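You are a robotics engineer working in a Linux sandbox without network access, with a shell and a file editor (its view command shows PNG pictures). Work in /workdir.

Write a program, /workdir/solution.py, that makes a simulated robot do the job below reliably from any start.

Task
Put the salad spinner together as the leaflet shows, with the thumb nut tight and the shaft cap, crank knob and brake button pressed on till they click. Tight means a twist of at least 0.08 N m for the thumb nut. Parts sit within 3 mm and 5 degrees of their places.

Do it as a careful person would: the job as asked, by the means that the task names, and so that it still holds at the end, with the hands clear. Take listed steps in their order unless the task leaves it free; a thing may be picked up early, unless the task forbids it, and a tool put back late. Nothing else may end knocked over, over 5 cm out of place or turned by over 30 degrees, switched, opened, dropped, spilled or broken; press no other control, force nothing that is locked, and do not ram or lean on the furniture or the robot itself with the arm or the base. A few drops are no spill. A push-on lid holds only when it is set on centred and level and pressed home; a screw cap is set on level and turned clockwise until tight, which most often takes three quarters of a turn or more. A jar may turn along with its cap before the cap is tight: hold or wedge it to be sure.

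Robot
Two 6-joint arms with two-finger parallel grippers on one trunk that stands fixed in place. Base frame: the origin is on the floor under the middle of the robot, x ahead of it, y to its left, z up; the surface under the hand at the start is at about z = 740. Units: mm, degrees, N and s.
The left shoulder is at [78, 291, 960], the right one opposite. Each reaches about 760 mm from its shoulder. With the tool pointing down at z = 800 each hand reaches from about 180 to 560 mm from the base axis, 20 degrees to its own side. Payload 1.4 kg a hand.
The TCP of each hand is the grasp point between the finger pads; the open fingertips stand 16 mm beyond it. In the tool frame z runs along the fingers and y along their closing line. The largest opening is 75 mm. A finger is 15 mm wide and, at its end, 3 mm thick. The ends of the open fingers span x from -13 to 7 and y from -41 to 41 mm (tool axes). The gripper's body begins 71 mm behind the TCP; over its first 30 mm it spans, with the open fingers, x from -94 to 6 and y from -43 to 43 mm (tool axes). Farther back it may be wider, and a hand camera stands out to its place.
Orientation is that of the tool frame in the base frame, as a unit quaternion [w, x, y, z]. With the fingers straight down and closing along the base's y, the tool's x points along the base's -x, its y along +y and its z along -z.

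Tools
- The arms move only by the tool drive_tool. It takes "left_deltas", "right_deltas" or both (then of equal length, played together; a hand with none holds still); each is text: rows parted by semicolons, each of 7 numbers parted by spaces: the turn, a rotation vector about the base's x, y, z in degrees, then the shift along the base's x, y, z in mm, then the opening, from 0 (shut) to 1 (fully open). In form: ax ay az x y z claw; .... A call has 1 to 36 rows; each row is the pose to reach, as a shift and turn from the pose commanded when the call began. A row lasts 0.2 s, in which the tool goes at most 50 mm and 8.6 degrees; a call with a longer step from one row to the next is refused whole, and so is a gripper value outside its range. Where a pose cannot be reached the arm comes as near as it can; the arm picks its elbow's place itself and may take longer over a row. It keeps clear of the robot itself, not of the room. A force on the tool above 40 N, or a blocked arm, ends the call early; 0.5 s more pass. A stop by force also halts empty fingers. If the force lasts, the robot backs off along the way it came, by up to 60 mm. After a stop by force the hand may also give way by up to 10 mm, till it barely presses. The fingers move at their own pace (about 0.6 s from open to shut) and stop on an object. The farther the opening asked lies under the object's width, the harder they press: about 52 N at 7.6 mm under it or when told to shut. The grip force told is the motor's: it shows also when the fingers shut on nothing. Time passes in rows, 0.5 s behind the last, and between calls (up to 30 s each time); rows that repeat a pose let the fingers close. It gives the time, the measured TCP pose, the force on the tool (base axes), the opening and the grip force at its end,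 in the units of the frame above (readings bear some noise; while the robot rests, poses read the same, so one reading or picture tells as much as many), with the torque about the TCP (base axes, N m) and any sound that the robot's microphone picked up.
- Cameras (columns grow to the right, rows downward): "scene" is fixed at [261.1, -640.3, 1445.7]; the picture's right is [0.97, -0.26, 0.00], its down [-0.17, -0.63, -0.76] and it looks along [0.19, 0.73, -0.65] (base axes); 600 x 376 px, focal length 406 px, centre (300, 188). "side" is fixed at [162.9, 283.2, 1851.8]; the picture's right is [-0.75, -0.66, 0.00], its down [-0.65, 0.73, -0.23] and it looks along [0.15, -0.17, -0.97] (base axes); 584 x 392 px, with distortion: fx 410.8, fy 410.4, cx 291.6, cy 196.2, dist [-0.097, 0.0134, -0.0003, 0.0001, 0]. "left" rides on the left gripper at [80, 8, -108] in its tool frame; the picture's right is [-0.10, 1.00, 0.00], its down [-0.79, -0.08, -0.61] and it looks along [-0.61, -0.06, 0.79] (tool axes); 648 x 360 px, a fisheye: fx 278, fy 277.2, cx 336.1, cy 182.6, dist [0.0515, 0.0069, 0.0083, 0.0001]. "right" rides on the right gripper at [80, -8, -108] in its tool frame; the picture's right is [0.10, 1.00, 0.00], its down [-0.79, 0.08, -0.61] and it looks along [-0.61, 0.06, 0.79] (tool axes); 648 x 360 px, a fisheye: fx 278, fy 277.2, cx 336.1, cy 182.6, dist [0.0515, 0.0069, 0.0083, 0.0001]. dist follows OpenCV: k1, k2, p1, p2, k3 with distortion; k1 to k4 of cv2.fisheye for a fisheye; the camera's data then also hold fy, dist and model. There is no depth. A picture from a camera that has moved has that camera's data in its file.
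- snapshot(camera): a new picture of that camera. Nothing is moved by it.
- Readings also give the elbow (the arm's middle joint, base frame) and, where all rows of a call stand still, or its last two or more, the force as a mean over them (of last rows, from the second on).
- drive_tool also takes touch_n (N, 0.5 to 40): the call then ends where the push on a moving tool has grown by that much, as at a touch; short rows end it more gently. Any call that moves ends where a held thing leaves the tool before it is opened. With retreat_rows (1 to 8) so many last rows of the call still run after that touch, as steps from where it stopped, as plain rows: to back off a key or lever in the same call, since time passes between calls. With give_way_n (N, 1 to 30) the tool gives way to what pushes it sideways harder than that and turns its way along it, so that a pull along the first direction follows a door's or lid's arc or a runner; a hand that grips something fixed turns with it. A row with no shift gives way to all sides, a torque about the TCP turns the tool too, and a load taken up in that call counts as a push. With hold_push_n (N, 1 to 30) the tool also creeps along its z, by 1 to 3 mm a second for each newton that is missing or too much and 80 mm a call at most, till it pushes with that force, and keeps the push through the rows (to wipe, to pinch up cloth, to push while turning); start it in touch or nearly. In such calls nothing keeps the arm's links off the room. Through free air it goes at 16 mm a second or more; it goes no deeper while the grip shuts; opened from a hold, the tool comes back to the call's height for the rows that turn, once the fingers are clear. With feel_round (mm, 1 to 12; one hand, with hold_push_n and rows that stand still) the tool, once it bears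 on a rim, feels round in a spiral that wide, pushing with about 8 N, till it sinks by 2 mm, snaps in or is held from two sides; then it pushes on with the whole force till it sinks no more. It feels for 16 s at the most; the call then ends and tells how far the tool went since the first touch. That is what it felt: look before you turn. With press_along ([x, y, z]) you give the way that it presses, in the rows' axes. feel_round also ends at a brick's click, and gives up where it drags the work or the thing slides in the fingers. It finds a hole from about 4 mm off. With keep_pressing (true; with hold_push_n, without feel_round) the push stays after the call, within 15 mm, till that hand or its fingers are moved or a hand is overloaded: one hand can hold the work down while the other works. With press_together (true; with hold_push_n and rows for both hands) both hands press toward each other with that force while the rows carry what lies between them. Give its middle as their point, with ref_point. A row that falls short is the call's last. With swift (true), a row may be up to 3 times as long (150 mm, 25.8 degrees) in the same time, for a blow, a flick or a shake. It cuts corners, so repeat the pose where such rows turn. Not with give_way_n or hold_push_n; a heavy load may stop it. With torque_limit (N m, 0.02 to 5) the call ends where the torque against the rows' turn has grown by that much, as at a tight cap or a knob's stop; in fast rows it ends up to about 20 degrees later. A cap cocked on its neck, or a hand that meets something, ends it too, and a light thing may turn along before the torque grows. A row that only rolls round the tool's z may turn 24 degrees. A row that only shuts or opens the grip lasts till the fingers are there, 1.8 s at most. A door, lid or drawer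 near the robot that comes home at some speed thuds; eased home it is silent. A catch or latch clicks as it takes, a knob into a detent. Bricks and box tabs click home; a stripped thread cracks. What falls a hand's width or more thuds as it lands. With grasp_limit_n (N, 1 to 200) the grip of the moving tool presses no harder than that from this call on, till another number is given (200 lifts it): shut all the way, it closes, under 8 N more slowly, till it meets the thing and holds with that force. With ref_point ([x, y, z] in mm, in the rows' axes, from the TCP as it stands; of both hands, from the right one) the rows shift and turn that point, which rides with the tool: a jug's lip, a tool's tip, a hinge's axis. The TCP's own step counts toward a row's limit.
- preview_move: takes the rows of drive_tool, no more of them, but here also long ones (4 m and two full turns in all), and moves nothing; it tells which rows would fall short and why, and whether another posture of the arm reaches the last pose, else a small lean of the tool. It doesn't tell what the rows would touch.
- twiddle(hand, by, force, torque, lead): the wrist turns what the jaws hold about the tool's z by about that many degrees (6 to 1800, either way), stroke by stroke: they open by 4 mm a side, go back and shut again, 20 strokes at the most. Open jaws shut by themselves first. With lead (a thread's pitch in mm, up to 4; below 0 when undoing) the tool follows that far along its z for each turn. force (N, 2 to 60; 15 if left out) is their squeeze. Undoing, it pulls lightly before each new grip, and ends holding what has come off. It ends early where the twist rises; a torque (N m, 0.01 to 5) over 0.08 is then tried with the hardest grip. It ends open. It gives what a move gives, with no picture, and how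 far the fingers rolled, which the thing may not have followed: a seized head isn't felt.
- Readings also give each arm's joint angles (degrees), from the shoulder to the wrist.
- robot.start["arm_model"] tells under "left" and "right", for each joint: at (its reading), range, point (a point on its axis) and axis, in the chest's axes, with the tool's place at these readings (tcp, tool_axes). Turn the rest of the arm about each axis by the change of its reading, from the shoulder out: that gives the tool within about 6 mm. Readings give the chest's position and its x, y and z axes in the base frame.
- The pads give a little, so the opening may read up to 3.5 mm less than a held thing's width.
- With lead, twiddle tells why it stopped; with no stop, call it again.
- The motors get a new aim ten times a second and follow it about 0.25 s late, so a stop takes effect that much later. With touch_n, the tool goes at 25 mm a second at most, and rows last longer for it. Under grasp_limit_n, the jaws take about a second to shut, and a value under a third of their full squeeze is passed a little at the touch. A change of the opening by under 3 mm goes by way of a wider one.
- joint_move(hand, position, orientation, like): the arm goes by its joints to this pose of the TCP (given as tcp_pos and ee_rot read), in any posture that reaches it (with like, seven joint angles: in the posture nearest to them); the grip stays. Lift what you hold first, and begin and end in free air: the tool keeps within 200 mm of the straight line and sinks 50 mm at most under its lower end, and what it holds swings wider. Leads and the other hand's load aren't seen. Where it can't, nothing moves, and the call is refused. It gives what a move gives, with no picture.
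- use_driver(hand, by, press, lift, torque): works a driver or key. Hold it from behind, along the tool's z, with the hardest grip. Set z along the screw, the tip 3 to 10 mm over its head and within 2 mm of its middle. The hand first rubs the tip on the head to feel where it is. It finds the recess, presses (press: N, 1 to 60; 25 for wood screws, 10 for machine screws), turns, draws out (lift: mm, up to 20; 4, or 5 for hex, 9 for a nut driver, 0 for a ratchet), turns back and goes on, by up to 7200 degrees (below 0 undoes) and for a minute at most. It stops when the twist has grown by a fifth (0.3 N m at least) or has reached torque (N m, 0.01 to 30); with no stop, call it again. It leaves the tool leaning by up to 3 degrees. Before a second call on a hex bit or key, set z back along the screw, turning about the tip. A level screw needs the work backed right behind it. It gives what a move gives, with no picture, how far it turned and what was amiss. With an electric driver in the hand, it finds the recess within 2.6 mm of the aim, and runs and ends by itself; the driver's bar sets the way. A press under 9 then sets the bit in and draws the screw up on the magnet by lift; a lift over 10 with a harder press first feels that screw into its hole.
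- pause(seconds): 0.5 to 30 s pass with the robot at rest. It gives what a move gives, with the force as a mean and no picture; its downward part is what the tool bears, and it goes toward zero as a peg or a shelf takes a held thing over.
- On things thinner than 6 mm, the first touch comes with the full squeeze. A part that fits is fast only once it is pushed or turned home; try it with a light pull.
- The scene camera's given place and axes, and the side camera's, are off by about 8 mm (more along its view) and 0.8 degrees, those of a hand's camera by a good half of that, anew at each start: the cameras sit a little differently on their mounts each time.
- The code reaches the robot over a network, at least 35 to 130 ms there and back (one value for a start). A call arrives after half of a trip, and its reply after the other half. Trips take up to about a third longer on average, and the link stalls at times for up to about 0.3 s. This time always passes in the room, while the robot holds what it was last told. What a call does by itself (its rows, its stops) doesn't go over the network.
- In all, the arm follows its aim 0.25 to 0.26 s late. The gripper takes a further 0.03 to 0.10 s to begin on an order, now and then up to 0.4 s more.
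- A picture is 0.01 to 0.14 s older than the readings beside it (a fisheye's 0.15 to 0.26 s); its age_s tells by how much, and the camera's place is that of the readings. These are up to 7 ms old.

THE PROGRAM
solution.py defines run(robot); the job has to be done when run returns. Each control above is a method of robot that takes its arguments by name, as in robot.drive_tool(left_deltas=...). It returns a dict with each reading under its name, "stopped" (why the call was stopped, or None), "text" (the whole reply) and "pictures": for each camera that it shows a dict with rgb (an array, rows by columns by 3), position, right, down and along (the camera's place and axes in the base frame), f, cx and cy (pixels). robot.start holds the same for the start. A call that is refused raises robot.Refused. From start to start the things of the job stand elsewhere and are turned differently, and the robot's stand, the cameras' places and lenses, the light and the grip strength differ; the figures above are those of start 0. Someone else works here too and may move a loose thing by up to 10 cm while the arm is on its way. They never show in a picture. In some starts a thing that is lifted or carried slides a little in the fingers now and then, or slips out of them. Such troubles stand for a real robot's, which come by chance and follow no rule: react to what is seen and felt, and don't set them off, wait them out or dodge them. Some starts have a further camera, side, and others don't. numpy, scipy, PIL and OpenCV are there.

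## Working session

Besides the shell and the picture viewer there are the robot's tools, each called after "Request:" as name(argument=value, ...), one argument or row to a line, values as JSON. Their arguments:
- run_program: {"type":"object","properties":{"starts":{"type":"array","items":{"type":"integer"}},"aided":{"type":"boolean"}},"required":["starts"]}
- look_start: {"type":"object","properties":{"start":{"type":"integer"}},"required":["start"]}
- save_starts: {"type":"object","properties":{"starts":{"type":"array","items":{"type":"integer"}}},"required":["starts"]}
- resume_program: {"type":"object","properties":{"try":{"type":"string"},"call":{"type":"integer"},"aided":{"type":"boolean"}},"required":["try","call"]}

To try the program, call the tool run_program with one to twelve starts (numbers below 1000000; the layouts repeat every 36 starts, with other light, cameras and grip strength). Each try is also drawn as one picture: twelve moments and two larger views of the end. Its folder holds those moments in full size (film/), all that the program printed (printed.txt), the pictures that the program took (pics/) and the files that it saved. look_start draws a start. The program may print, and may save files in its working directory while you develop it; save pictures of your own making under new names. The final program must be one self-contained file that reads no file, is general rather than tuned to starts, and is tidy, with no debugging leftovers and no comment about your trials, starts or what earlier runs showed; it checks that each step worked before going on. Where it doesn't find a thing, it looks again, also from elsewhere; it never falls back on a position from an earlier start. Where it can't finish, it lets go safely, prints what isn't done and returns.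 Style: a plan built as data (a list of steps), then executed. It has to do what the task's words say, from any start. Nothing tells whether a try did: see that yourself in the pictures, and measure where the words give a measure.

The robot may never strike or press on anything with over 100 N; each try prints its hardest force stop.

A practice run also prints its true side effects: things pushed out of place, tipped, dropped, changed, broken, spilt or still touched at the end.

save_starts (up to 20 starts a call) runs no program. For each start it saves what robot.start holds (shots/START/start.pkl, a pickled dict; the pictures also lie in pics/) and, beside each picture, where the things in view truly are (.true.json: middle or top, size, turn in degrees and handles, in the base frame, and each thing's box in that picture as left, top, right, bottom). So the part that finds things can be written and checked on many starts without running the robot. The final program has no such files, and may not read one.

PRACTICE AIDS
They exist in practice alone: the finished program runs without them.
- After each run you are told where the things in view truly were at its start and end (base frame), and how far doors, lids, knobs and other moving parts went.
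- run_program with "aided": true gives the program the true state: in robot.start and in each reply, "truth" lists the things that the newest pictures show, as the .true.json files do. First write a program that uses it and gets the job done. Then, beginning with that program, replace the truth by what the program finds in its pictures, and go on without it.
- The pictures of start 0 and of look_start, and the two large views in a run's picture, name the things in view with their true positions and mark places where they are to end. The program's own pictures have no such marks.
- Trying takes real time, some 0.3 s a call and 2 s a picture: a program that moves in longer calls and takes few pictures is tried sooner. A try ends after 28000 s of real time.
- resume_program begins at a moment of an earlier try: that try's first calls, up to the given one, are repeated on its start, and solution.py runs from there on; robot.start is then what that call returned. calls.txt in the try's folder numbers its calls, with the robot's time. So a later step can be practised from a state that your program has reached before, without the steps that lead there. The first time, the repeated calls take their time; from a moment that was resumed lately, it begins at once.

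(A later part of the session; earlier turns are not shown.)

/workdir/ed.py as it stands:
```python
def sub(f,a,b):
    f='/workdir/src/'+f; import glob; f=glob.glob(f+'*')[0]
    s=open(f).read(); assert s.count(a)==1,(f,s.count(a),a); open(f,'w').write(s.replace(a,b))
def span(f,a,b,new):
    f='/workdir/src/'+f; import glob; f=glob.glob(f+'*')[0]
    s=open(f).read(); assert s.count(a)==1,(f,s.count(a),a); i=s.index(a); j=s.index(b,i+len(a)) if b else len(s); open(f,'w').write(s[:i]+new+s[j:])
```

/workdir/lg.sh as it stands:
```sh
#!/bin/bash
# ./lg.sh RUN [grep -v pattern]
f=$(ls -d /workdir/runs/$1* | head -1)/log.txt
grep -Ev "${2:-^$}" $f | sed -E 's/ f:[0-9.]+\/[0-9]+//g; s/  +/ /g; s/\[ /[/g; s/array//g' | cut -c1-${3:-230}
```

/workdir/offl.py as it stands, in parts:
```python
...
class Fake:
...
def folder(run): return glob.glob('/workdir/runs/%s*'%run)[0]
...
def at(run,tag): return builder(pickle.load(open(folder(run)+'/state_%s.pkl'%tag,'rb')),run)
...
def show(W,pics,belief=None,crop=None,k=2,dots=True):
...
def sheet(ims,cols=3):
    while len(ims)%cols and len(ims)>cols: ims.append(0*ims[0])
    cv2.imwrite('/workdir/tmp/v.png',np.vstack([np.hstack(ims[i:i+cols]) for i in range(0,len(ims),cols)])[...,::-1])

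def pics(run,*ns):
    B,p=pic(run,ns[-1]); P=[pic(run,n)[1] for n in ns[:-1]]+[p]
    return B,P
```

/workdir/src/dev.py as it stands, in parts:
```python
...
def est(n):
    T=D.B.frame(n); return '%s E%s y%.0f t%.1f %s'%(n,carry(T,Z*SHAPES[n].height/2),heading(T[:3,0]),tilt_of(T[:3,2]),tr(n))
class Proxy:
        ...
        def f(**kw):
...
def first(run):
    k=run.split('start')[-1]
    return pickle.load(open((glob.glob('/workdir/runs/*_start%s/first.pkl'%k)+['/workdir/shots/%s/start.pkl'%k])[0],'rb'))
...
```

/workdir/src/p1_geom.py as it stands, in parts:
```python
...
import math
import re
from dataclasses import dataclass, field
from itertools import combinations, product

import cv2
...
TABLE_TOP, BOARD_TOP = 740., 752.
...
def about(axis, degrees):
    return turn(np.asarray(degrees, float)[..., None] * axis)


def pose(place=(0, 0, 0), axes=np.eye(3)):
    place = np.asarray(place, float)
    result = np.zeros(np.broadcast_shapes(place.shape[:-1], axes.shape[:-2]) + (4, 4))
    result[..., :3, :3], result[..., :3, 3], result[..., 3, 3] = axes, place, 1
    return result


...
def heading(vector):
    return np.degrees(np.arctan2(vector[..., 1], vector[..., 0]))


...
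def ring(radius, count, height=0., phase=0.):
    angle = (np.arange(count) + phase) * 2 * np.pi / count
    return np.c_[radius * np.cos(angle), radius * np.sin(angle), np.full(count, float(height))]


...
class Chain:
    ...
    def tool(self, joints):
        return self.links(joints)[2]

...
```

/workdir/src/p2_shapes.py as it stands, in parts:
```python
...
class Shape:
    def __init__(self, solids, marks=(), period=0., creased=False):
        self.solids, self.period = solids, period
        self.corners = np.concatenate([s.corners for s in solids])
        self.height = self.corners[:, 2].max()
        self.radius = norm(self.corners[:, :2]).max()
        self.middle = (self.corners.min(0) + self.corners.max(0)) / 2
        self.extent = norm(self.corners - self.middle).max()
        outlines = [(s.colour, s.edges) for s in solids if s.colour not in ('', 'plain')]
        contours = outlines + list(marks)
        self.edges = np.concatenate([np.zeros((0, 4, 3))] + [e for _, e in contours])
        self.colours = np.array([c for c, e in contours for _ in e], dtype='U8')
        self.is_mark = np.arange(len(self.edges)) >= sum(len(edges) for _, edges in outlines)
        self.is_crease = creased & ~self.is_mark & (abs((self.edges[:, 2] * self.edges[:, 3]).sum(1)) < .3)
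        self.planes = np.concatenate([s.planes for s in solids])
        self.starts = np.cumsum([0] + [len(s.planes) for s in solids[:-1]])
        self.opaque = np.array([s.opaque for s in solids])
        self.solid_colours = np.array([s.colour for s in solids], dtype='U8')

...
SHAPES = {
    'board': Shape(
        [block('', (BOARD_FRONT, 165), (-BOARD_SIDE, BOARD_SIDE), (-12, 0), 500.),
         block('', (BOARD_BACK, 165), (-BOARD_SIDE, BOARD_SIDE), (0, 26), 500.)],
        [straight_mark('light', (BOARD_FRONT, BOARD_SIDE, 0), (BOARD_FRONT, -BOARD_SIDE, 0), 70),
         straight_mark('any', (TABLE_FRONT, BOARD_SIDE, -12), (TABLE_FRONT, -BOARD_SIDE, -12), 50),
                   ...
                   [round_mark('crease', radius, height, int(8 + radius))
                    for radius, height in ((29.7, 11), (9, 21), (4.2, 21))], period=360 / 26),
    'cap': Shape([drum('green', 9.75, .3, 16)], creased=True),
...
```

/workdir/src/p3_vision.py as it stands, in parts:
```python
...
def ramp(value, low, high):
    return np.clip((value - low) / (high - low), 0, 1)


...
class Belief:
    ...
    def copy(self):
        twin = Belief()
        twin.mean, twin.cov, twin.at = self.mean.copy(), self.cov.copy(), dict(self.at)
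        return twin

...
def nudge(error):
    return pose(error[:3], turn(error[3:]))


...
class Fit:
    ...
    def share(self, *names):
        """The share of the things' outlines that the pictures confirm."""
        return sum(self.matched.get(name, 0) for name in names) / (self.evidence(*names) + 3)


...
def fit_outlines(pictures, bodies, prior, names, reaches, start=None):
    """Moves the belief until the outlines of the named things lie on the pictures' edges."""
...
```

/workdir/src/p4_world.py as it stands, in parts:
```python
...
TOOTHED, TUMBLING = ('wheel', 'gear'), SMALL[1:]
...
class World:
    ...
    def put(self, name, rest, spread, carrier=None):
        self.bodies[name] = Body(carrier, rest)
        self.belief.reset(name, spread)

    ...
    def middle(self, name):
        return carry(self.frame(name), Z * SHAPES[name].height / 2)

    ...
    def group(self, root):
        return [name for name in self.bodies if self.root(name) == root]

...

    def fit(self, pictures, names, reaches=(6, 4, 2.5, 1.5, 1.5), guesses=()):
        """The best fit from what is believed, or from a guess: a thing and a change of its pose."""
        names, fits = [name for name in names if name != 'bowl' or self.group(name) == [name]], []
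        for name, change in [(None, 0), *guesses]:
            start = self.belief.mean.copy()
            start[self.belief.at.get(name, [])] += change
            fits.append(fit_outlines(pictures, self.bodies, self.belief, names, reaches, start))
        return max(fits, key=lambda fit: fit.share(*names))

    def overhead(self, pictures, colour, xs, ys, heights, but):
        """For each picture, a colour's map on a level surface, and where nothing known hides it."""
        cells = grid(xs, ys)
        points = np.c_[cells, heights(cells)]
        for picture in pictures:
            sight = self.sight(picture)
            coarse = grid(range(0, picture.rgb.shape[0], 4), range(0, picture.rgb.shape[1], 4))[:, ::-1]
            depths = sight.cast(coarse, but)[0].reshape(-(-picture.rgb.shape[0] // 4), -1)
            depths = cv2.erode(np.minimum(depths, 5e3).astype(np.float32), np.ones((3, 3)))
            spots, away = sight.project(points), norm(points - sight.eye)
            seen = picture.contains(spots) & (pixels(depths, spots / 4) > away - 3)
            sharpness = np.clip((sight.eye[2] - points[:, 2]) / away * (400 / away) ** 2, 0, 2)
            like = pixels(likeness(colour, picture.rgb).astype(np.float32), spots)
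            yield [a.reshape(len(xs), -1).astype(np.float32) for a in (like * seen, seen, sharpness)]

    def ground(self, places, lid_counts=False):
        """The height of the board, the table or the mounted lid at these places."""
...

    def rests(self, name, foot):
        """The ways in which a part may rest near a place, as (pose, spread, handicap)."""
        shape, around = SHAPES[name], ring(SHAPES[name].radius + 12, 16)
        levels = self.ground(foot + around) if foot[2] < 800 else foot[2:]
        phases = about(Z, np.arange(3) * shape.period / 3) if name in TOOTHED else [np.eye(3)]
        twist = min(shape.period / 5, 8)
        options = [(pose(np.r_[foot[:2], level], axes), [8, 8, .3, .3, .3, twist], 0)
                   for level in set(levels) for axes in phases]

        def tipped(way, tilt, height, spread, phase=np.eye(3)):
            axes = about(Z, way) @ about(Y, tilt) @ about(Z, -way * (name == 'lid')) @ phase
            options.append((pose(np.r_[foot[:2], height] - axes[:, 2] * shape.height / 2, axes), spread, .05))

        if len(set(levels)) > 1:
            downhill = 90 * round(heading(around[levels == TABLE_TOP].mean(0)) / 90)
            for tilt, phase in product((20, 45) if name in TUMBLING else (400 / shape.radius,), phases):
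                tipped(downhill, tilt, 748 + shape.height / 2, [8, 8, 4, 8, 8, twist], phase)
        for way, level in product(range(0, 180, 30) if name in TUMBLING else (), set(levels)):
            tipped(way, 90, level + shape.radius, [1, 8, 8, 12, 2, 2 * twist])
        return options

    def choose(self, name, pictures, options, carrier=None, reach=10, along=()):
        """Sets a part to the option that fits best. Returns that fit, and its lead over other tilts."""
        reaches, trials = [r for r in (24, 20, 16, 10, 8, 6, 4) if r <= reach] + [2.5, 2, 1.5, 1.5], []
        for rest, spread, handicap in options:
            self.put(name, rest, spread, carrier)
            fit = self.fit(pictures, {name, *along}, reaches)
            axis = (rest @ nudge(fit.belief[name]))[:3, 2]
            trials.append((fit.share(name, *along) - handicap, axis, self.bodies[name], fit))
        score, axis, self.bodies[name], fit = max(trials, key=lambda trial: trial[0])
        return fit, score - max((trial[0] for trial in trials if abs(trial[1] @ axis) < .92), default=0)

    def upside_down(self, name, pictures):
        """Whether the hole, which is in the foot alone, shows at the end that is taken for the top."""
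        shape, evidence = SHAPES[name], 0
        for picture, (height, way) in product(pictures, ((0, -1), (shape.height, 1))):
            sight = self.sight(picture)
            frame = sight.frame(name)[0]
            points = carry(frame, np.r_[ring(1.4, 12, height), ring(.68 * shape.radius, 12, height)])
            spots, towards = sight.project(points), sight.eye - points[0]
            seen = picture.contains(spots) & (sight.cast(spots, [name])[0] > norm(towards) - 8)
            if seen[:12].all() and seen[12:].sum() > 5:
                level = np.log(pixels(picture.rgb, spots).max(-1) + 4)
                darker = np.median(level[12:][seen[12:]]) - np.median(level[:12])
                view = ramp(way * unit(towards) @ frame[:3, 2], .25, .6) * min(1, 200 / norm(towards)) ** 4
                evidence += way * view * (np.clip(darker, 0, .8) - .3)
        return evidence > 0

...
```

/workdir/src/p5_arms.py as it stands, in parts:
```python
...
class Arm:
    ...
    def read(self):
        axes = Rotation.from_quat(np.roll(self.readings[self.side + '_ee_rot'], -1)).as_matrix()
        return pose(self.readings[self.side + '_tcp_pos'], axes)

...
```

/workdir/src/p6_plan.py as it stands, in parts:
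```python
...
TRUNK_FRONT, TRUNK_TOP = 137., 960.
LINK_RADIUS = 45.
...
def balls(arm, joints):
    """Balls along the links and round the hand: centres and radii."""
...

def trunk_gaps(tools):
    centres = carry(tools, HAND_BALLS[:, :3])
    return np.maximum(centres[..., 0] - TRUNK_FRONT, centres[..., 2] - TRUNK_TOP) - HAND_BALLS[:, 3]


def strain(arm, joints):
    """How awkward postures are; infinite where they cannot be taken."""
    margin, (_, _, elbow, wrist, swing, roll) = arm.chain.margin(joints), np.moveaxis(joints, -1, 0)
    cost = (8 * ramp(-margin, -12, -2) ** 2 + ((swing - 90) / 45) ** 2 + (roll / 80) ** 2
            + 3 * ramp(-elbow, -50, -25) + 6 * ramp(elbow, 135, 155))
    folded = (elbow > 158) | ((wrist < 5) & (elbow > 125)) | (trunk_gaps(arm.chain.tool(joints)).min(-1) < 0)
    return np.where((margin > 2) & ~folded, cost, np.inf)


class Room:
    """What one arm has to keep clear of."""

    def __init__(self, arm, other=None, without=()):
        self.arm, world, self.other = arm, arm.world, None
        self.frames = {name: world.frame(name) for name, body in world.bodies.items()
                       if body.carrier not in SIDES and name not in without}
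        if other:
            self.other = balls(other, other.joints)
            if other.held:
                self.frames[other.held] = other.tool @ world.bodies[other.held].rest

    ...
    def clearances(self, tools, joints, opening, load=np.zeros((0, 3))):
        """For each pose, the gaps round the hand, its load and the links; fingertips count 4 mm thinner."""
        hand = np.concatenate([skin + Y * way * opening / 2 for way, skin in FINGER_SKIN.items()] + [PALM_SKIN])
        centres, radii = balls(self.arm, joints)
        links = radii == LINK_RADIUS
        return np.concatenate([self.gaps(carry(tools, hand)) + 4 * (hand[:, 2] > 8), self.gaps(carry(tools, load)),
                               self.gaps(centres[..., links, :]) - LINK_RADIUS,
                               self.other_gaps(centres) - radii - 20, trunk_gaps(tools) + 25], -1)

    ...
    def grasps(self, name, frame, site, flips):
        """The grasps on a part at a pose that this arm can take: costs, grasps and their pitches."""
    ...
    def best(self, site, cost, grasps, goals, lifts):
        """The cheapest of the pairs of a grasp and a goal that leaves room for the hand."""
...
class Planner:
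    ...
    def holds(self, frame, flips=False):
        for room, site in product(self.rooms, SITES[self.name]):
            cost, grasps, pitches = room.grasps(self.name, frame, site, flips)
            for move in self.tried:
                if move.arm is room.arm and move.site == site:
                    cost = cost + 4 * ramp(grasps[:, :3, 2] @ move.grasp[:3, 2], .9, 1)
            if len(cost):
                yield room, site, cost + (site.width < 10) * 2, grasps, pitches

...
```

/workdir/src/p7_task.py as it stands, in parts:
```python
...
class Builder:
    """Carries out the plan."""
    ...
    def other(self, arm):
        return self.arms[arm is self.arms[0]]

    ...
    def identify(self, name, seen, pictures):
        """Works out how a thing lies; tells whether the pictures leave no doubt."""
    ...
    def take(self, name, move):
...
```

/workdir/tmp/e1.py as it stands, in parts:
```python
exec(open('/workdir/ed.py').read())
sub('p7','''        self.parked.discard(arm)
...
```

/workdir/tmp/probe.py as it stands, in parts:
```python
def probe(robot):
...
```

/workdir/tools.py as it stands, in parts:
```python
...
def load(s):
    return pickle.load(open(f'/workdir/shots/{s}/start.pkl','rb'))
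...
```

```bash
cd /workdir && cat runs/024_start0/printed.txt | tail -5; tail -3 runs/024_start0/log.txt; cat > tmp/t_trunk.py <<'E'
exec(open('/workdir/offl.py').read())
out=pickle.load(open('tmp/probe.pkl','rb')); print(len(out),out[0])
c=pickle.load(open('runs/024_start0/calls.pkl','rb')); print(len(c),c[-1])
E
python3 tmp/t_trunk.py | cut -c1-600
```

```text
    path = Room(arm, self.other(arm)).route(goal, max(arm.width, opening or 0), load)
  File "solution.py", line 1299, in route
    raise Trouble(f'no free way for the {self.arm.side} arm')
<run_path>.Trouble: no free way for the right arm
calls 505 pics 0 real 157s
    raise Trouble(f'no free way for the {self.arm.side} arm')
<run_path>.Trouble: no free way for the right arm
[505 157s] END pics 0 cpu 1.26
500 (array([[  0.6,   0.7,  -0.4, 283.8],
       [  0.6,  -0.7,  -0.4,  41.5],
       [ -0.6,  -0. ,  -0.8, 779.4],
       [  0. ,   0. ,   0. ,   1. ]]), array([ 38.6,  32.9, 112.7,  39.9,  54.1, -99.3]), array([-54.4,   2.7,  96.8,  79.9,  90.2,  -4.4]), "[3 6s]   reply ['every row is in reach']\n")
505 (505, 'preview_move', {'left_deltas': '-20.40 -41.96 -49.94 113.32 -173.00 -43.33 1.00'}, {'stopped': None, 'left hand would fall short': 'row 1 (row 1: the arm would meet the other arm; short by 164.0 mm and 53.0 degrees; no clear posture reaches the last pose from here; it does with the tool turned by [-4.0, -12.0, 7.0] degrees about the base axes)', 'truth': [{'name': 'spinner basket', 'centre': [507.0, 367.0, 790.0], 'size': [159.0, 159.0, 76.0], 'yaw': -90.0, 'tilt': 0, 'foot_top_z': [752.0, 828.0]}, {'name': 'drive disc', 'centre': [327.0, 518.0, 773.0], 'size': [158.0, 158.0, 42.0],
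```

```bash
cd /workdir && cat > tmp/t_trunk.py <<'E'
exec(open('/workdir/offl.py').read())
out=pickle.load(open('tmp/probe.pkl','rb'))
r=Fake(); r.start=first('/workdir/shots/start0'); B=Builder(r)
l,rt=B.arms
rows=[]
for T,q,oq,t in out[:330]:
    c,rad=balls(l,q)
    hit="robot's body" in t
    g=np.maximum(c[:,0]-137,c[:,2]-960)-rad
    rows.append((hit,trunk_gaps(T).min(),g[3:8].min(),g[3:8].argmin(),q,c[3+g[3:8].argmin()],t))
for r in sorted(rows,key=lambda r:r[2])[:140]:
    if r[1]>-5: print(r[0],'%.0f %.0f'%r[1:3],r[3],r[4].round(),r[5].round(),re.findall('short by [0-9.]+',r[6]))
print('hits with hand gap>0'); 
for r in rows:
    if r[0] and r[1]>0: print(r[:-1],re.findall('short by [0-9.]+',r[6]))
E
python3 tmp/t_trunk.py | cut -c1-250
```

```text
False 6 17 4 [ 57.  -3. 147. -11.  79. -10.] [ 199.   89. 1009.] []
False 21 22 3 [-34.   2. 157.  -3. 115.  42.] [ 204.  398. 1019.] []
True -2 24 3 [ -1.  -5. 163.  -8. 100.  16.] [ 206.  302. 1018.] ['short by 23.0']
False 9 25 4 [ 66.  20. 123.  -9. 100.  10.] [207. -28. 996.] []
False 8 30 3 [ 44.   2. 150.   4.  84. -14.] [ 202.  163. 1035.] []
False 7 31 3 [ 64.  29. 112.  18.  91.   4.] [ 212.  -15. 1036.] []
True 20 34 3 [-47.  13. 144.  -9.  90.  -0.] [ 216.  468. 1014.] ['short by 34.0']
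False 32 34 3 [ 56.  20. 133.  -9.  91.   1.] [ 216.   73. 1017.] []
False -1 37 4 [ 50.   6. 131.  51.  95. -35.] [ 219.  112. 1011.] []
True 6 39 4 [-32. -14. 161.  -9.  94.   4.] [221. 400. 989.] ['short by 4.0']
True 4 39 3 [ 16.   3. 159.  13.  54. -81.] [ 221.  254. 1010.] ['short by 21.0']
False 14 42 4 [-44.  -6. 142.  26. 101.  30.] [ 224.  460. 1018.] []
False 11 46 4 [ 48.   4. 137.  30.  83. -35.] [228. 110. 998.] []
False 9 47 4 [ 60.  17. 107.  54.  90. -15.] [ 229.   10. 1049.] []
False 8 51 4 [-44.   9. 134.  48.  82.  33.] [233. 468. 987.] []
False -0 52 4 [-42. -13. 139.  22.  86.  -6.] [ 234.  454. 1057.] []
False 18 52 4 [ 67.  37.  77.  54.  87. -12.] [ 234. -107. 1051.] []
False 32 52 2 [-58.  31. 116.  40.  82.  50.] [ 215.  549. 1057.] []
False 17 52 3 [ 51.  21. 133.  -3. 111.  33.] [ 234.   85. 1013.] []
False 54 56 2 [ 18.  10. 150.   4.  45. -68.] [ 223.  247. 1061.] []
False 61 57 3 [ 43.   3. 140. -10.  91.   1.] [ 227.  143. 1062.] []
False 57 57 0 [ 61.  67.  37.  75. 111.  87.] [ 220.   16. 1062.] []
False 43 58 4 [ 68.  53.  57.  70.  86. -85.] [ 240. -147. 1019.] []
False 58 59 4 [-54.  21. 120.  43.  78.  74.] [241. 552. 981.] []
False 9 60 4 [ 37.  -5. 146.  14. 120.  47.] [ 242.  164. 1003.] []
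False 14 61 4 [ 64.  22.  98.  39.  80. -23.] [ 230.  -49. 1066.] []
False 3 61 4 [-51. -13. 135.  49.  83. -34.] [ 196.  466. 1066.] []
False 27 62 4 [ 35.  -5. 143.  26.  69. -52.] [ 244.  172. 1009.] []
False 36 62 3 [-38.  13. 143.  22.  51. -86.] [ 244.  446. 1019.] []
False 30 63 4 [ 25. -10. 139.  50.  85. -72.] [ 245.  215. 1042.] []
False 5 64 2 [ 59.  35. 102.  38.  91.  13.] [ 229.   16. 1069.] []
False 5 66 4 [ 57.   2. 121.  50. 100.  51.] [ 210.   67. 1071.] []
False 3 66 4 [ 36.  -8. 129.  69.  98. -36.] [ 231.  176. 1071.] []
False 57 66 2 [ 59.  40.  93.  16. 105.  23.] [ 240.   -4. 1071.] []
False 71 67 2 [-54.  34. 106.  46.  81.  54.] [ 249.  558. 1065.] []
False 42 67 2 [ 41.  21. 128.  29. 108.  85.] [ 249.  137. 1071.] []
False 33 68 4 [-37.  -1. 136.  40.  54. -81.] [ 250.  443. 1022.] []
False 58 68 2 [ 37.  20. 132.   2. 106.  29.] [ 250.  158. 1068.] []
False 42 69 3 [ 23.  -8. 148.  24.  66. -54.] [ 233.  228. 1074.] []
False 93 69 2 [ -1.   8. 146.   2.  63. -47.] [ 238.  303. 1074.] []
False 87 70 3 [-23.   6. 148.  -2. 115.  39.] [ 252.  382. 1027.] []
False 22 70 4 [ 39.   8. 136.  37.  90. -21.] [252. 145. 985.] []
False 52 71 3 [64. 45. 78. 39. 87. -9.] [ 253. -101. 1060.] []
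False 51 71 3 [  9.  -0. 149.   5. 111.  36.] [ 253.  268. 1045.] []
False 38 72 2 [ 49.  24. 121.   9. 106.  31.] [ 235.   97. 1077.] []
False 3 73 2 [-25.  12. 140.  20.  86. -30.] [ 241.  385. 1078.] []
False 37 73 4 [-25.  -4. 141.  42.  92.  60.] [ 255.  392. 1011.] []
False 51 73 2 [  6.   9. 144.   4.  94.   9.] [ 244.  280. 1078.] []
False 69 73 2 [-52.  33. 109.  38.  90.  41.] [ 255.  545. 1064.] []
False 119 73 0 [ 56.  58.  64.  49.  84. -36.] [ 230.   47. 1078.] []
False 24 73 3 [ 60.  28. 103.  14.  55. -39.] [ 242.  -19. 1078.] []
False 28 73 4 [-44.   7. 126.  50. 116.  96.] [ 255.  486. 1026.] []
False 0 74 3 [ 25.  -1. 142.  32. 100.  56.] [ 256.  211. 1071.] []
False 7 74 4 [69. 37. 70. 68. 93. 29.] [ 216. -109. 1079.] []
False 70 76 2 [ 23.  10. 141.   8. 118.  51.] [ 239.  223. 1081.] []
False 39 76 4 [ 62.  33.  85.  47.  79. -37.] [ 258.  -79. 1045.] []
False 46 76 1 [  43.   36.  115.   40.   44. -105.] [ 250.  123. 1081.] []
False 25 77 4 [-32.  -4. 133.  49. 123.  87.] [ 259.  423. 1042.] []
False 68 78 2 [ 10.  12. 139.  23. 100.  59.] [ 260.  266. 1078.] []
False 89 78 2 [ 55.  33. 103.  10.  73. -22.] [ 244.   33. 1083.] []
False 7 79 4 [ 53.  13. 113.  37. 114.  53.] [ 261.   33. 1050.] []
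False 11 79 4 [ 31. -28. 145.  18. 103.  12.] [ 228.  201. 1084.] []
False 17 80 4 [-42. -10. 127.  60.  98.  78.] [ 227.  448. 1085.] []
False -4 80 4 [71. 42. 62. 67. 91.  9.] [ 209. -135. 1085.] []
False 69 81 2 [ 10.  14. 140.  10. 103.  39.] [ 263.  265. 1070.] []
False 0 81 4 [ 61.  31.  80.  55. 104.  46.] [ 263.  -72. 1078.] []
False 48 82 4 [-35.  -0. 129.  52.  89.  60.] [ 264.  442. 1045.] []
hits with hand gap>0
(True, np.float64(20.168562324961215), np.float64(33.60950180748483), np.int64(3), array([-47.2,  13. , 144.4,  -9.3,  90. ,  -0. ]), array([ 215.6,  467.7, 1013.9])) ['short by 34.0']
(True, np.float64(5.924804534766395), np.float64(38.87574906836926), np.int64(4), array([-31.8, -14.2, 160.9,  -8.7,  93.6,   4. ]), array([220.9, 399.6, 988.9])) ['short by 4.0']
(True, np.float64(4.149951546153659), np.float64(39.26976362515296), np.int64(3), array([ 16. ,   2.9, 158.7,  12.8,  54.1, -80.6]), array([ 221.3,  253.7, 1010. ])) ['short by 21.0']
```

```bash
cd /workdir && ./lg.sh 028_start4 "settled|search" 220 | head -n 48; echo; grep -h update runs/02[1-8]*/log.txt | python3 -c "
import sys,re,collections,numpy as np
d=collections.defaultdict(list)
for l in sys.stdin:
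    for n,s,e in re.findall(r'(\w+):([0-9.]+)/(\d+)',l): d[n].append((float(s),int(e)))
for n,v in d.items():
    v=np.array(v); print(n,[(lo,len(w),np.percentile(w,[0,10,50]).round(2).tolist()) for lo,hi in((6,14),(14,30),(30,60),(60,999)) for w in [v[(v[:,1]>lo)&(v[:,1]<=hi),0]] if len(w)])
"
```

```text
[24 94s] calibrated board:0.83/564 lid:0.65/999 disc:0.86/554 basket:0.73/1002 bowl:0.86/1311
[24 100s] choose wheel 0.74 lead 0.74
[24 101s] choose gear 0.43 lead 0.43
[24 102s] choose cap 0.87 lead 0.87
[24 103s] choose nut 0.86 lead 0.86
[24 104s] choose knob 0.83 lead 0.83
[24 105s] choose button 0.89 lead 0.89
[24 105s] lid E[405.5 -424.7 770.6] y-179 t2.7 T[407, -422, 773] y-176 t7
[24 105s] disc E[444.8 392.8 774.6] y-0 t1.3 T[445, 397, 773] y0 t0
[24 105s] basket E[506.7 212.4 789.1] y0 t0.5 T[507, 217, 790] y-90 t0
[24 105s] bowl E[491.3 6.5 799.4] y0 t0.5 T[492, 12, 799] y-90 t0
[24 105s] board E[446. 7.4 765. ] y-0 t0.0 T[447, 12, 759] y-90 t0
[24 105s] wheel E[290.3 -45.2 764.7] y3 t0.4 T[292, -40, 764] y114 t0
[24 105s] gear E[273.9 224.1 757.2] y2 t0.1 T[275, 228, 754] y-122 t49
[24 105s] cap E[396.7 233. 760. ] y0 t0.3 T[398, 237, 760] y107 t0
[24 105s] nut E[294. -214.4 760.6] y-0 t0.2 T[296, -209, 760] y81 t0
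[24 105s] knob E[347.2 -152.5 767.8] y0 t0.2 T[349, -147, 768] y-4 t0
[24 105s] button E[389.8 151.8 759.7] y-0 t0.4 T[391, 156, 759] y140 t0
[24 105s] odd parts ['lid', 'gear']
[24 105s] == checkpoint lid call 24
[24 106s] move lid right last cost 3.39 site (46.3, 0.0, 20) pick [-24. 22. 127. 16. 85. -4.] pitch 16 goal [492. 6. 852.] [35. 46. 61. 57. 93. 18.] pitch 16 tilt 1 yaw -143
[27 122s] update ['r'] lid:0.30/133 bowl:0.68/27
[27 122s] TROUBLE the lid does not lie as it seemed
[30 127s] update ['r'] bowl:0.55/16
[33 133s] update ['r'] board:0.78/33
[33 134s] choose lid 0.84 lead 0.79
[33 134s] located lid E[405.5 -425.8 773.9] y-176 t7.3 T[407, -422, 773] y-176 t7
[33 134s] move lid right last cost 5.75 site (46.3, 0.0, 20) pick [-19. 19. 132. 12. 108. 55.] pitch 24 goal [492. 7. 852.] [37. 37. 79. 41. 111. 45.] pitch 30 tilt 1 yaw -113
[37 144s] update ['r'] lid:0.66/156 board:0.38/6
[41 152s] fingers 0 7.40 tool [357.8 -426.6 781.8]
[42 156s] took lid E[401.5 -425.7 820.7] y-177 t7.5 T[402, -420, 819] y-176 t8 w 7.40
[43 157s] update ['r'] 
[43 157s] TROUBLE the bowl is not where it was
[51 184s] update ['r'] disc:0.80/72 basket:0.67/102 board:0.66/30
[59 204s] update ['l'] board:0.80/37
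[59 204s] choose bowl 0.68 lead 0.68
[59 204s] located bowl E[491.6 7.2 798.8] y0 t0.7 T[492, 12, 799] y-90 t0
[65 222s] update ['r'] basket:0.71/98 bowl:0.89/124 board:0.65/7
[68 230s] update ['r'] disc:0.75/15 basket:0.64/74 bowl:0.73/97 board:0.81/25
[68 230s] choose lid 0.87 lead 0.87
[68 230s] located lid E[469. -230.4 772.2] y-95 t0.3 T[470, -225, 773] y-94 t0
[68 230s] move lid right last cost 5.01 site (-45.9, 0.0, 20) pick [19. 33. 114. 5. 102. 25.] pitch 31 goal [492. 7. 851.] [43. 52. 53. 49. 107. 36.] pitch 30 tilt 1 yaw -83
[71 240s] update ['r'] lid:0.80/155 basket:0.40/33 bowl:0.76/109 board:0.52/7
[75 249s] fingers 0 15.50 tool [469.2 -184.5 781. ]
[76 251s] took lid E[468.1 -231. 812.5] y-95 t0.9 T[467, -225, 813] y-94 t1 w 15.50
[77 253s] update ['r'] basket:0.43/34 bowl:0.82/114
[77 253s] in hand lid E[468.1 -230.4 812.4] y-94 t1.2 T[467, -225, 813] y-94 t1 miss [-24.8 -237.8 -60.2] | bowl E[491.8 7.3 798.8] y0 t0.7 T[492, 12, 799] y-90 t0
[77 253s] ODD DONE lid E[468.1 -230.4 812.4] y-94 t1.2 T[467, -225, 813] y-94 t1

disc [(6, 6, [0.0, 0.01, 0.03]), (14, 7, [0.0, 0.01, 0.38]), (30, 16, [0.03, 0.27, 0.67]), (60, 59, [0.01, 0.01, 0.03])]
basket [(6, 6, [0.31, 0.33, 0.5]), (14, 23, [0.47, 0.54, 0.75]), (30, 57, [0.38, 0.57, 0.72]), (60, 48, [0.13, 0.46, 0.64])]
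bowl [(6, 2, [0.7, 0.7, 0.7]), (14, 10, [0.24, 0.52, 0.73]), (30, 10, [0.27, 0.56, 0.74]), (60, 24, [0.49, 0.5, 0.74])]
board [(6, 38, [0.07, 0.17, 0.63]), (14, 84, [0.48, 0.66, 0.8]), (30, 76, [0.6, 0.71, 0.82]), (60, 26, [0.65, 0.77, 0.9])]
f [(6, 1, [0.43, 0.43, 0.43]), (14, 26, [0.07, 0.18, 0.63]), (30, 468, [0.02, 0.53, 0.76]), (60, 60, [0.56, 0.77, 0.84])]
lid [(6, 6, [0.04, 0.24, 0.56]), (14, 18, [0.45, 0.56, 0.66]), (30, 10, [0.41, 0.61, 0.73]), (60, 130, [0.3, 0.6, 0.8])]
gear [(6, 1, [0.58, 0.58, 0.58]), (14, 24, [0.57, 0.65, 0.7]), (30, 14, [0.39, 0.69, 0.76]), (60, 2, [0.61, 0.61, 0.62])]
cap [(30, 23, [0.62, 0.66, 0.76]), (60, 9, [0.47, 0.68, 0.77])]
wheel [(6, 1, [0.69, 0.69, 0.69]), (30, 5, [0.55, 0.58, 0.71]), (60, 27, [0.29, 0.48, 0.67])]
nut [(14, 2, [0.25, 0.26, 0.28]), (30, 18, [0.16, 0.2, 0.76]), (60, 6, [0.22, 0.31, 0.44])]
knob [(30, 8, [0.26, 0.27, 0.6])]
button [(30, 3, [0.54, 0.59, 0.78])]
```

```bash
cd /workdir && for r in 023 025 026; do echo == $r; ./lg.sh $r "settled|search|press|checkpoint|reply" 200 | grep update | awk 'NR%5==1' | head -9; done
```

```text
== 023
[80 12s] update ['l'] lid:0.82/162 board:0.75/17
[112 134s] update ['r', 'l'] disc:0.30/56 board:0.84/73 basket:0.31/10
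[144 244s] update ['l'] lid:0.59/17 basket:0.79/32 board:0.71/9
[174 333s] update ['l', 'r'] lid:0.55/283 disc:0.50/49 board:0.89/59 basket:0.52/12
[203 416s] update ['l'] lid:0.50/120 disc:0.02/10 board:0.73/9 gear:0.71/27
[252 603s] update ['l'] lid:0.66/17 basket:0.78/32 board:0.71/9
[280 702s] update ['l', 'r'] lid:0.61/199 gear:0.78/53 cap:0.80/65 basket:0.73/35 board:0.86/46
[316 827s] update ['l', 'r'] lid:0.58/224 board:0.82/55 wheel:0.73/138 gear:0.75/45 cap:0.75/81 disc:0.04/7 basket:0.60/20
== 025
[336 15s] update ['l'] lid:0.83/56 board:0.75/9 wheel:0.74/69 gear:0.77/29 cap:0.64/40 nut:0.67/47
[372 260s] update ['l'] lid:0.75/128 board:0.87/31 wheel:0.64/69 gear:0.71/25 cap:0.77/40 nut:0.81/47
[407 476s] update ['l'] lid:0.75/130 board:0.84/28 wheel:0.68/66 gear:0.68/25 cap:0.77/40 nut:0.78/47
[438 612s] update ['l'] board:0.79/16
[466 685s] update ['l'] board:0.80/16 knob:0.27/41
[492 741s] update ['r'] lid:0.78/34 basket:0.71/53 board:0.87/52
== 026
[335 11s] update ['r'] lid:0.79/80 disc:0.04/14 basket:0.81/46 board:0.70/9 gear:0.60/23
[369 128s] update ['l'] lid:0.65/105 board:0.79/12 wheel:0.74/74 gear:0.66/25 cap:0.69/40 nut:0.16/47
[401 227s] update ['l', 'r'] lid:0.75/281 board:0.77/82 wheel:0.72/181 gear:0.75/28 cap:0.72/40 nut:0.45/75 knob:0.67/42 basket:0.86/53
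```

```bash
cd /workdir && grep -c "disc:0.0" runs/02*/log.txt; grep -h "disc:0.0" runs/02*/log.txt | awk 'NR%6==1' | cut -c1-200 | head -12; grep -h "nut:0.[012]" runs/02[56]*/log.txt | cut -c1-200 | head -20
```

```text
runs/021_start0/log.txt:0
runs/022_start0/log.txt:0
runs/023_start0/log.txt:7
runs/024_start0/log.txt:0
runs/025_start0/log.txt:0
runs/026_start0/log.txt:2
runs/027_start28/log.txt:49
runs/028_start28/log.txt:0
runs/028_start3/log.txt:0
runs/028_start4/log.txt:0
[199 404s]   update ['l', 'r'] lid:0.48/262 disc:0.03/39 board:0.88/54 gear:0.80/58 basket:0.63/20 f:0.17/28 f:0.40/25
[340 903s]   update ['l', 'r'] lid:0.60/219 board:0.80/48 wheel:0.71/137 gear:0.78/44 cap:0.80/73 nut:0.70/92 f:0.62/30 f:0.65/31 disc:0.01/22 basket:0.76/44 f:0.72/31 f:0.82/31
[99 233s]   update ['l', 'l', 'l', 'l', 'l', 'r', 'r', 'r', 'r', 'r'] lid:0.82/1257 disc:0.04/617 basket:0.71/828 board:0.91/413 f:0.87/155 f:0.84/155 f:0.83/155 f:0.82/155
[149 355s]   update ['l'] lid:0.85/181 disc:0.01/92 basket:0.59/52 board:0.78/23 f:0.82/31 f:0.80/31
[212 481s]   update ['l', 'l', 'l', 'l', 'l', 'r', 'r', 'r', 'r', 'r'] lid:0.82/1262 disc:0.04/617 basket:0.73/826 board:0.92/414 f:0.90/155 f:0.88/155 f:0.84/155 f:0.83/155
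[262 578s]   update ['l'] lid:0.85/172 disc:0.02/91 board:0.60/11 f:0.81/31 f:0.83/31
[328 697s]   update ['l', 'l', 'l', 'l', 'l', 'r', 'r', 'r', 'r', 'r'] lid:0.81/1262 disc:0.04/612 basket:0.73/831 board:0.91/414 f:0.91/155 f:0.89/155 f:0.83/155 f:0.84/155
[378 787s]   update ['l'] lid:0.84/181 disc:0.01/91 basket:0.67/52 board:0.79/23 f:0.83/31 f:0.84/31
[442 911s]   update ['l', 'l', 'l', 'l', 'l', 'r', 'r', 'r', 'r', 'r'] lid:0.81/1285 disc:0.03/612 basket:0.73/826 board:0.92/418 f:0.91/155 f:0.88/155 f:0.83/155 f:0.84/155
[492 1017s]   update ['l'] lid:0.85/174 disc:0.02/92 basket:0.72/8 board:0.61/11 f:0.82/31 f:0.83/31
[434 601s]   update ['l'] lid:0.42/140 board:0.89/41 wheel:0.35/65 gear:0.57/27 cap:0.77/40 nut:0.20/47 f:0.72/31 f:0.73/31
[509 787s]   update ['l', 'r'] lid:0.40/222 board:0.82/50 wheel:0.29/158 gear:0.39/49 cap:0.47/69 nut:0.22/94 basket:0.61/23 f:0.75/28 f:0.70/26
[363 110s]   update ['l'] lid:0.64/103 board:0.78/12 wheel:0.71/75 gear:0.69/25 cap:0.69/40 nut:0.19/47
[369 128s]   update ['l'] lid:0.65/105 board:0.79/12 wheel:0.74/74 gear:0.66/25 cap:0.69/40 nut:0.16/47
[404 237s]   update ['l'] lid:0.80/133 board:0.84/31 wheel:0.63/53 gear:0.75/25 cap:0.66/40 nut:0.25/26 knob:0.74/34
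```

```bash
cd /workdir && cp -r src tmp/src_0345 && cat > tmp/ed1.py <<'E'
exec(open('/workdir/ed.py').read())
sub('p1',"import re\nfrom dataclasses import dataclass, field\nfrom itertools import combinations, product","import re\nfrom contextlib import suppress\nfrom dataclasses import dataclass, field\nfrom itertools import combinations, cycle, product")
sub('p2',"((29.7, 11), (9, 21), (4.2, 21))","((29.7, 11), (8.4, 21), (4.2, 21))")
# ---- planning
span('p6',"def trunk_gaps(tools):","def strain",'''def trunk_gaps(centres, radii):
    """The gaps between the trunk and the balls from the forearm on."""
    gaps = np.maximum(centres[..., 0] - TRUNK_FRONT, centres[..., 2] - TRUNK_TOP) - radii
    return (gaps - 14 * (radii == LINK_RADIUS))[..., 4:]


''')
sub('p6',"(trunk_gaps(arm.chain.tool(joints)).min(-1) < 0)","(trunk_gaps(*balls(arm, joints)).min(-1) < 0)")
sub('p6',"trunk_gaps(tools) + 25","trunk_gaps(centres, radii) + 25")
sub('p6','''    """What one arm has to keep clear of."""

    def __init__(self, arm, other=None, without=()):''','''    """What one arm has to keep clear of; ahead are postures that the other arm is going to take."""

    def __init__(self, arm, other=None, without=(), ahead=()):''')
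sub('p6',"            self.other = balls(other, other.joints)\n","            centres, radii = balls(other, np.array([other.joints, *ahead]))\n            self.other = centres.reshape(-1, 3), np.tile(radii, len(centres))\n")
sub('p6','''                if move.arm is room.arm and move.site == site:
                    cost = cost + 4 * ramp(grasps[:, :3, 2] @ move.grasp[:3, 2], .9, 1)''','''                if move.arm is room.arm and move.site == site:
                    cost = cost + 2 + 6 * ramp(grasps[:, :3, 2] @ move.grasp[:3, 2], .85, 1)''')
# ---- world
span('p4',"    def fit(self, pictures","    def overhead",'''    def fit(self, pictures, names, reaches=(6, 4, 2.5, 1.5, 1.5), guesses=(), start=None):
        """The best fit from a start, or from a guess: a thing and a change of its pose."""
        names, fits = [name for name in names if name != 'bowl' or self.group(name) == [name]], []
        for name, change in [(None, 0), *guesses]:
            mean = (start or self.belief).mean.copy()
            mean[self.belief.at.get(name, [])] += change
            fits.append(fit_outlines(pictures, self.bodies, self.belief, names, reaches, mean))
        return max(fits, key=lambda fit: fit.share(*names))

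''')
span('p4',"    def rests(self, name, foot):","    def upside_down",'''    def rests(self, name, foot):
        """The ways in which a part may rest near a place, as (pose, spread, handicap)."""
        shape, around = SHAPES[name], ring(SHAPES[name].radius + 12, 16)
        levels = self.ground(foot + around) if foot[2] < 800 else foot[2:]
        options = [(pose(np.r_[foot[:2], level]), [8, 8, .3, .3, .3, shape.twist], 0) for level in set(levels)]

        def tipped(way, tilt, height, spread):
            axes = about(Z, way) @ about(Y, tilt) @ about(Z, -way * (name == 'lid'))
            options.append((pose(np.r_[foot[:2], height] - axes[:, 2] * shape.height / 2, axes), spread, .05))

        if len(set(levels)) > 1:
            downhill = 90 * round(heading(around[levels == TABLE_TOP].mean(0)) / 90)
            for tilt in (20, 45) if name in TUMBLING else (600 / shape.radius,):
                tipped(downhill, tilt, 748 + shape.height / 2, [8, 8, 4, 8, 8, shape.twist])
        for way, level in product(range(0, 180, 30) if name in TUMBLING else (), set(levels)):
            tipped(way, 90, level + shape.radius, [1, 8, 8, 12, 2, 2 * shape.twist])
        return options

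    def choose(self, name, pictures, options, carrier=None, reach=10, along=()):
        """Sets a part to the option that fits best. Returns that fit, and its lead over other tilts."""
        names, trials = {name, *along}, []
        phases = [(name, np.eye(6)[5] * SHAPES[name].period / way) for way in (3, -3) if name in TOOTHED]
        for rest, spread, handicap in options:
            self.put(name, rest, spread, carrier)
            fit = self.fit(pictures, names, [r for r in (24, 20, 16, 13, 10, 8, 6, 4) if r <= reach])
            fit = self.fit(pictures, names, (2.5, 2, 1.5), phases, fit.belief)
            axis = (rest @ nudge(fit.belief[name]))[:3, 2]
            trials.append((fit.share(*names) - handicap, axis, rest, spread, fit))
        score, axis, rest, spread, fit = max(trials, key=lambda trial: trial[0])
        self.put(name, rest, spread, carrier)
        return (self.fit(pictures, names, (2.5, 2, 1.5, 1.5), phases, fit.belief),
                score - max((trial[0] for trial in trials if abs(trial[1] @ axis) < .92), default=0))

''')
sub('p2',"        self.solids, self.period = solids, period\n","        self.solids, self.period, self.twist = solids, period, min(period / 2, 12)\n")
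E
python3 tmp/ed1.py && cat > tmp/t_ch.py <<'E'
exec(open('/workdir/offl.py').read())
ims=[]
for run,ns,name in (('028_start3',(25,28),'wheel'),('028_start3',(78,81),'gear'),('028_start4',(89,92),'gear'),('028_start4',(30,33),'lid')):
    try: B,P=pics(run,*ns)
    except Exception as e: print(run,ns,sorted(glob.glob(folder(run)+'/p0*'))); continue
    W=B.world; t=time.time()
    ok=B.identify(name,name,P); f=W.fit(P,[name],(1.5,)); print(run,name,ok,'%.2f'%f.share(name),est(name),'%.1fs'%(time.time()-t))
    ims+=show(W,P,crop=W.middle(name),k=4 if name!='lid' else 2)
sheet(ims,4)
E
python3 tmp/t_ch.py
```

```text
028_start3 wheel True 0.74 wheel E[ 280.8 -258.3  763.9] y-171 t19.8 T[278, -255, 763] y160 t21 0.8s
028_start3 gear True 0.65 gear E[321.6  51.3 767.2] y-118 t90.1 T[319, 61, 766] y62 t90 1.1s
028_start4 (89, 92) ['/workdir/runs/028_start4/p0000_left.pkl', '/workdir/runs/028_start4/p0000_right.pkl', '/workdir/runs/028_start4/p0004_left.pkl', '/workdir/runs/028_start4/p0006_left.pkl', '/workdir/runs/028_start4/p0008_left.pkl', '/workdir/runs/028_start4/p0010_left.pkl', '/workdir/runs/028_start4/p0012_left.pkl', '/workdir/runs/028_start4/p0016_right.pkl', '/workdir/runs/028_start4/p0018_right.pkl', '/workdir/runs/028_start4/p0020_right.pkl', '/workdir/runs/028_start4/p0022_right.pkl', '/workdir/runs/028_start4/p0024_right.pkl', '/workdir/runs/028_start4/p0027_right.pkl', '/workdir/runs/028_start4/p0030_right.pkl', '/workdir/runs/028_start4/p0033_right.pkl', '/workdir/runs/028_start4/p0037_right.pkl', '/workdir/runs/028_start4/p0043_right.pkl', '/workdir/runs/028_start4/p0051_right.pkl', '/workdir/runs/028_start4/p0059_left.pkl', '/workdir/runs/028_start4/p0065_right.pkl', '/workdir/runs/028_start4/p0068_right.pkl', '/workdir/runs/028_start4/p0071_right.pkl',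 '/workdir/runs/028_start4/p0077_right.pkl', '/workdir/runs/028_start4/p0085_right.pkl', '/workdir/runs/028_start4/p0092_left.pkl']
028_start4 lid True 0.88 lid E[ 406.  -423.8  770.9] y-179 t2.7 T[407, -422, 773] y-176 t7 0.6s
```

```bash
cd /workdir && sed -i 's/^    return B,P$/    D.B=B; return B,P/' offl.py && sed -i 's/(89,92)/(85,92)/' tmp/t_ch.py && python3 tmp/t_ch.py
```

```text
028_start3 wheel True 0.74 wheel E[ 282.1 -258.1  763.7] y160 t20.5 T[278, -255, 763] y160 t21 0.7s
028_start3 gear True 0.65 gear E[324.8  59.  767.3] y60 t90.5 T[319, 61, 766] y62 t90 1.0s
028_start4 gear True 0.82 gear E[274.1 224.8 756.2] y173 t47.1 T[275, 228, 754] y-122 t48 2.2s
028_start4 lid True 0.88 lid E[ 405.9 -426.5  772.2] y-176 t7.2 T[407, -422, 773] y-176 t7 0.6s
```

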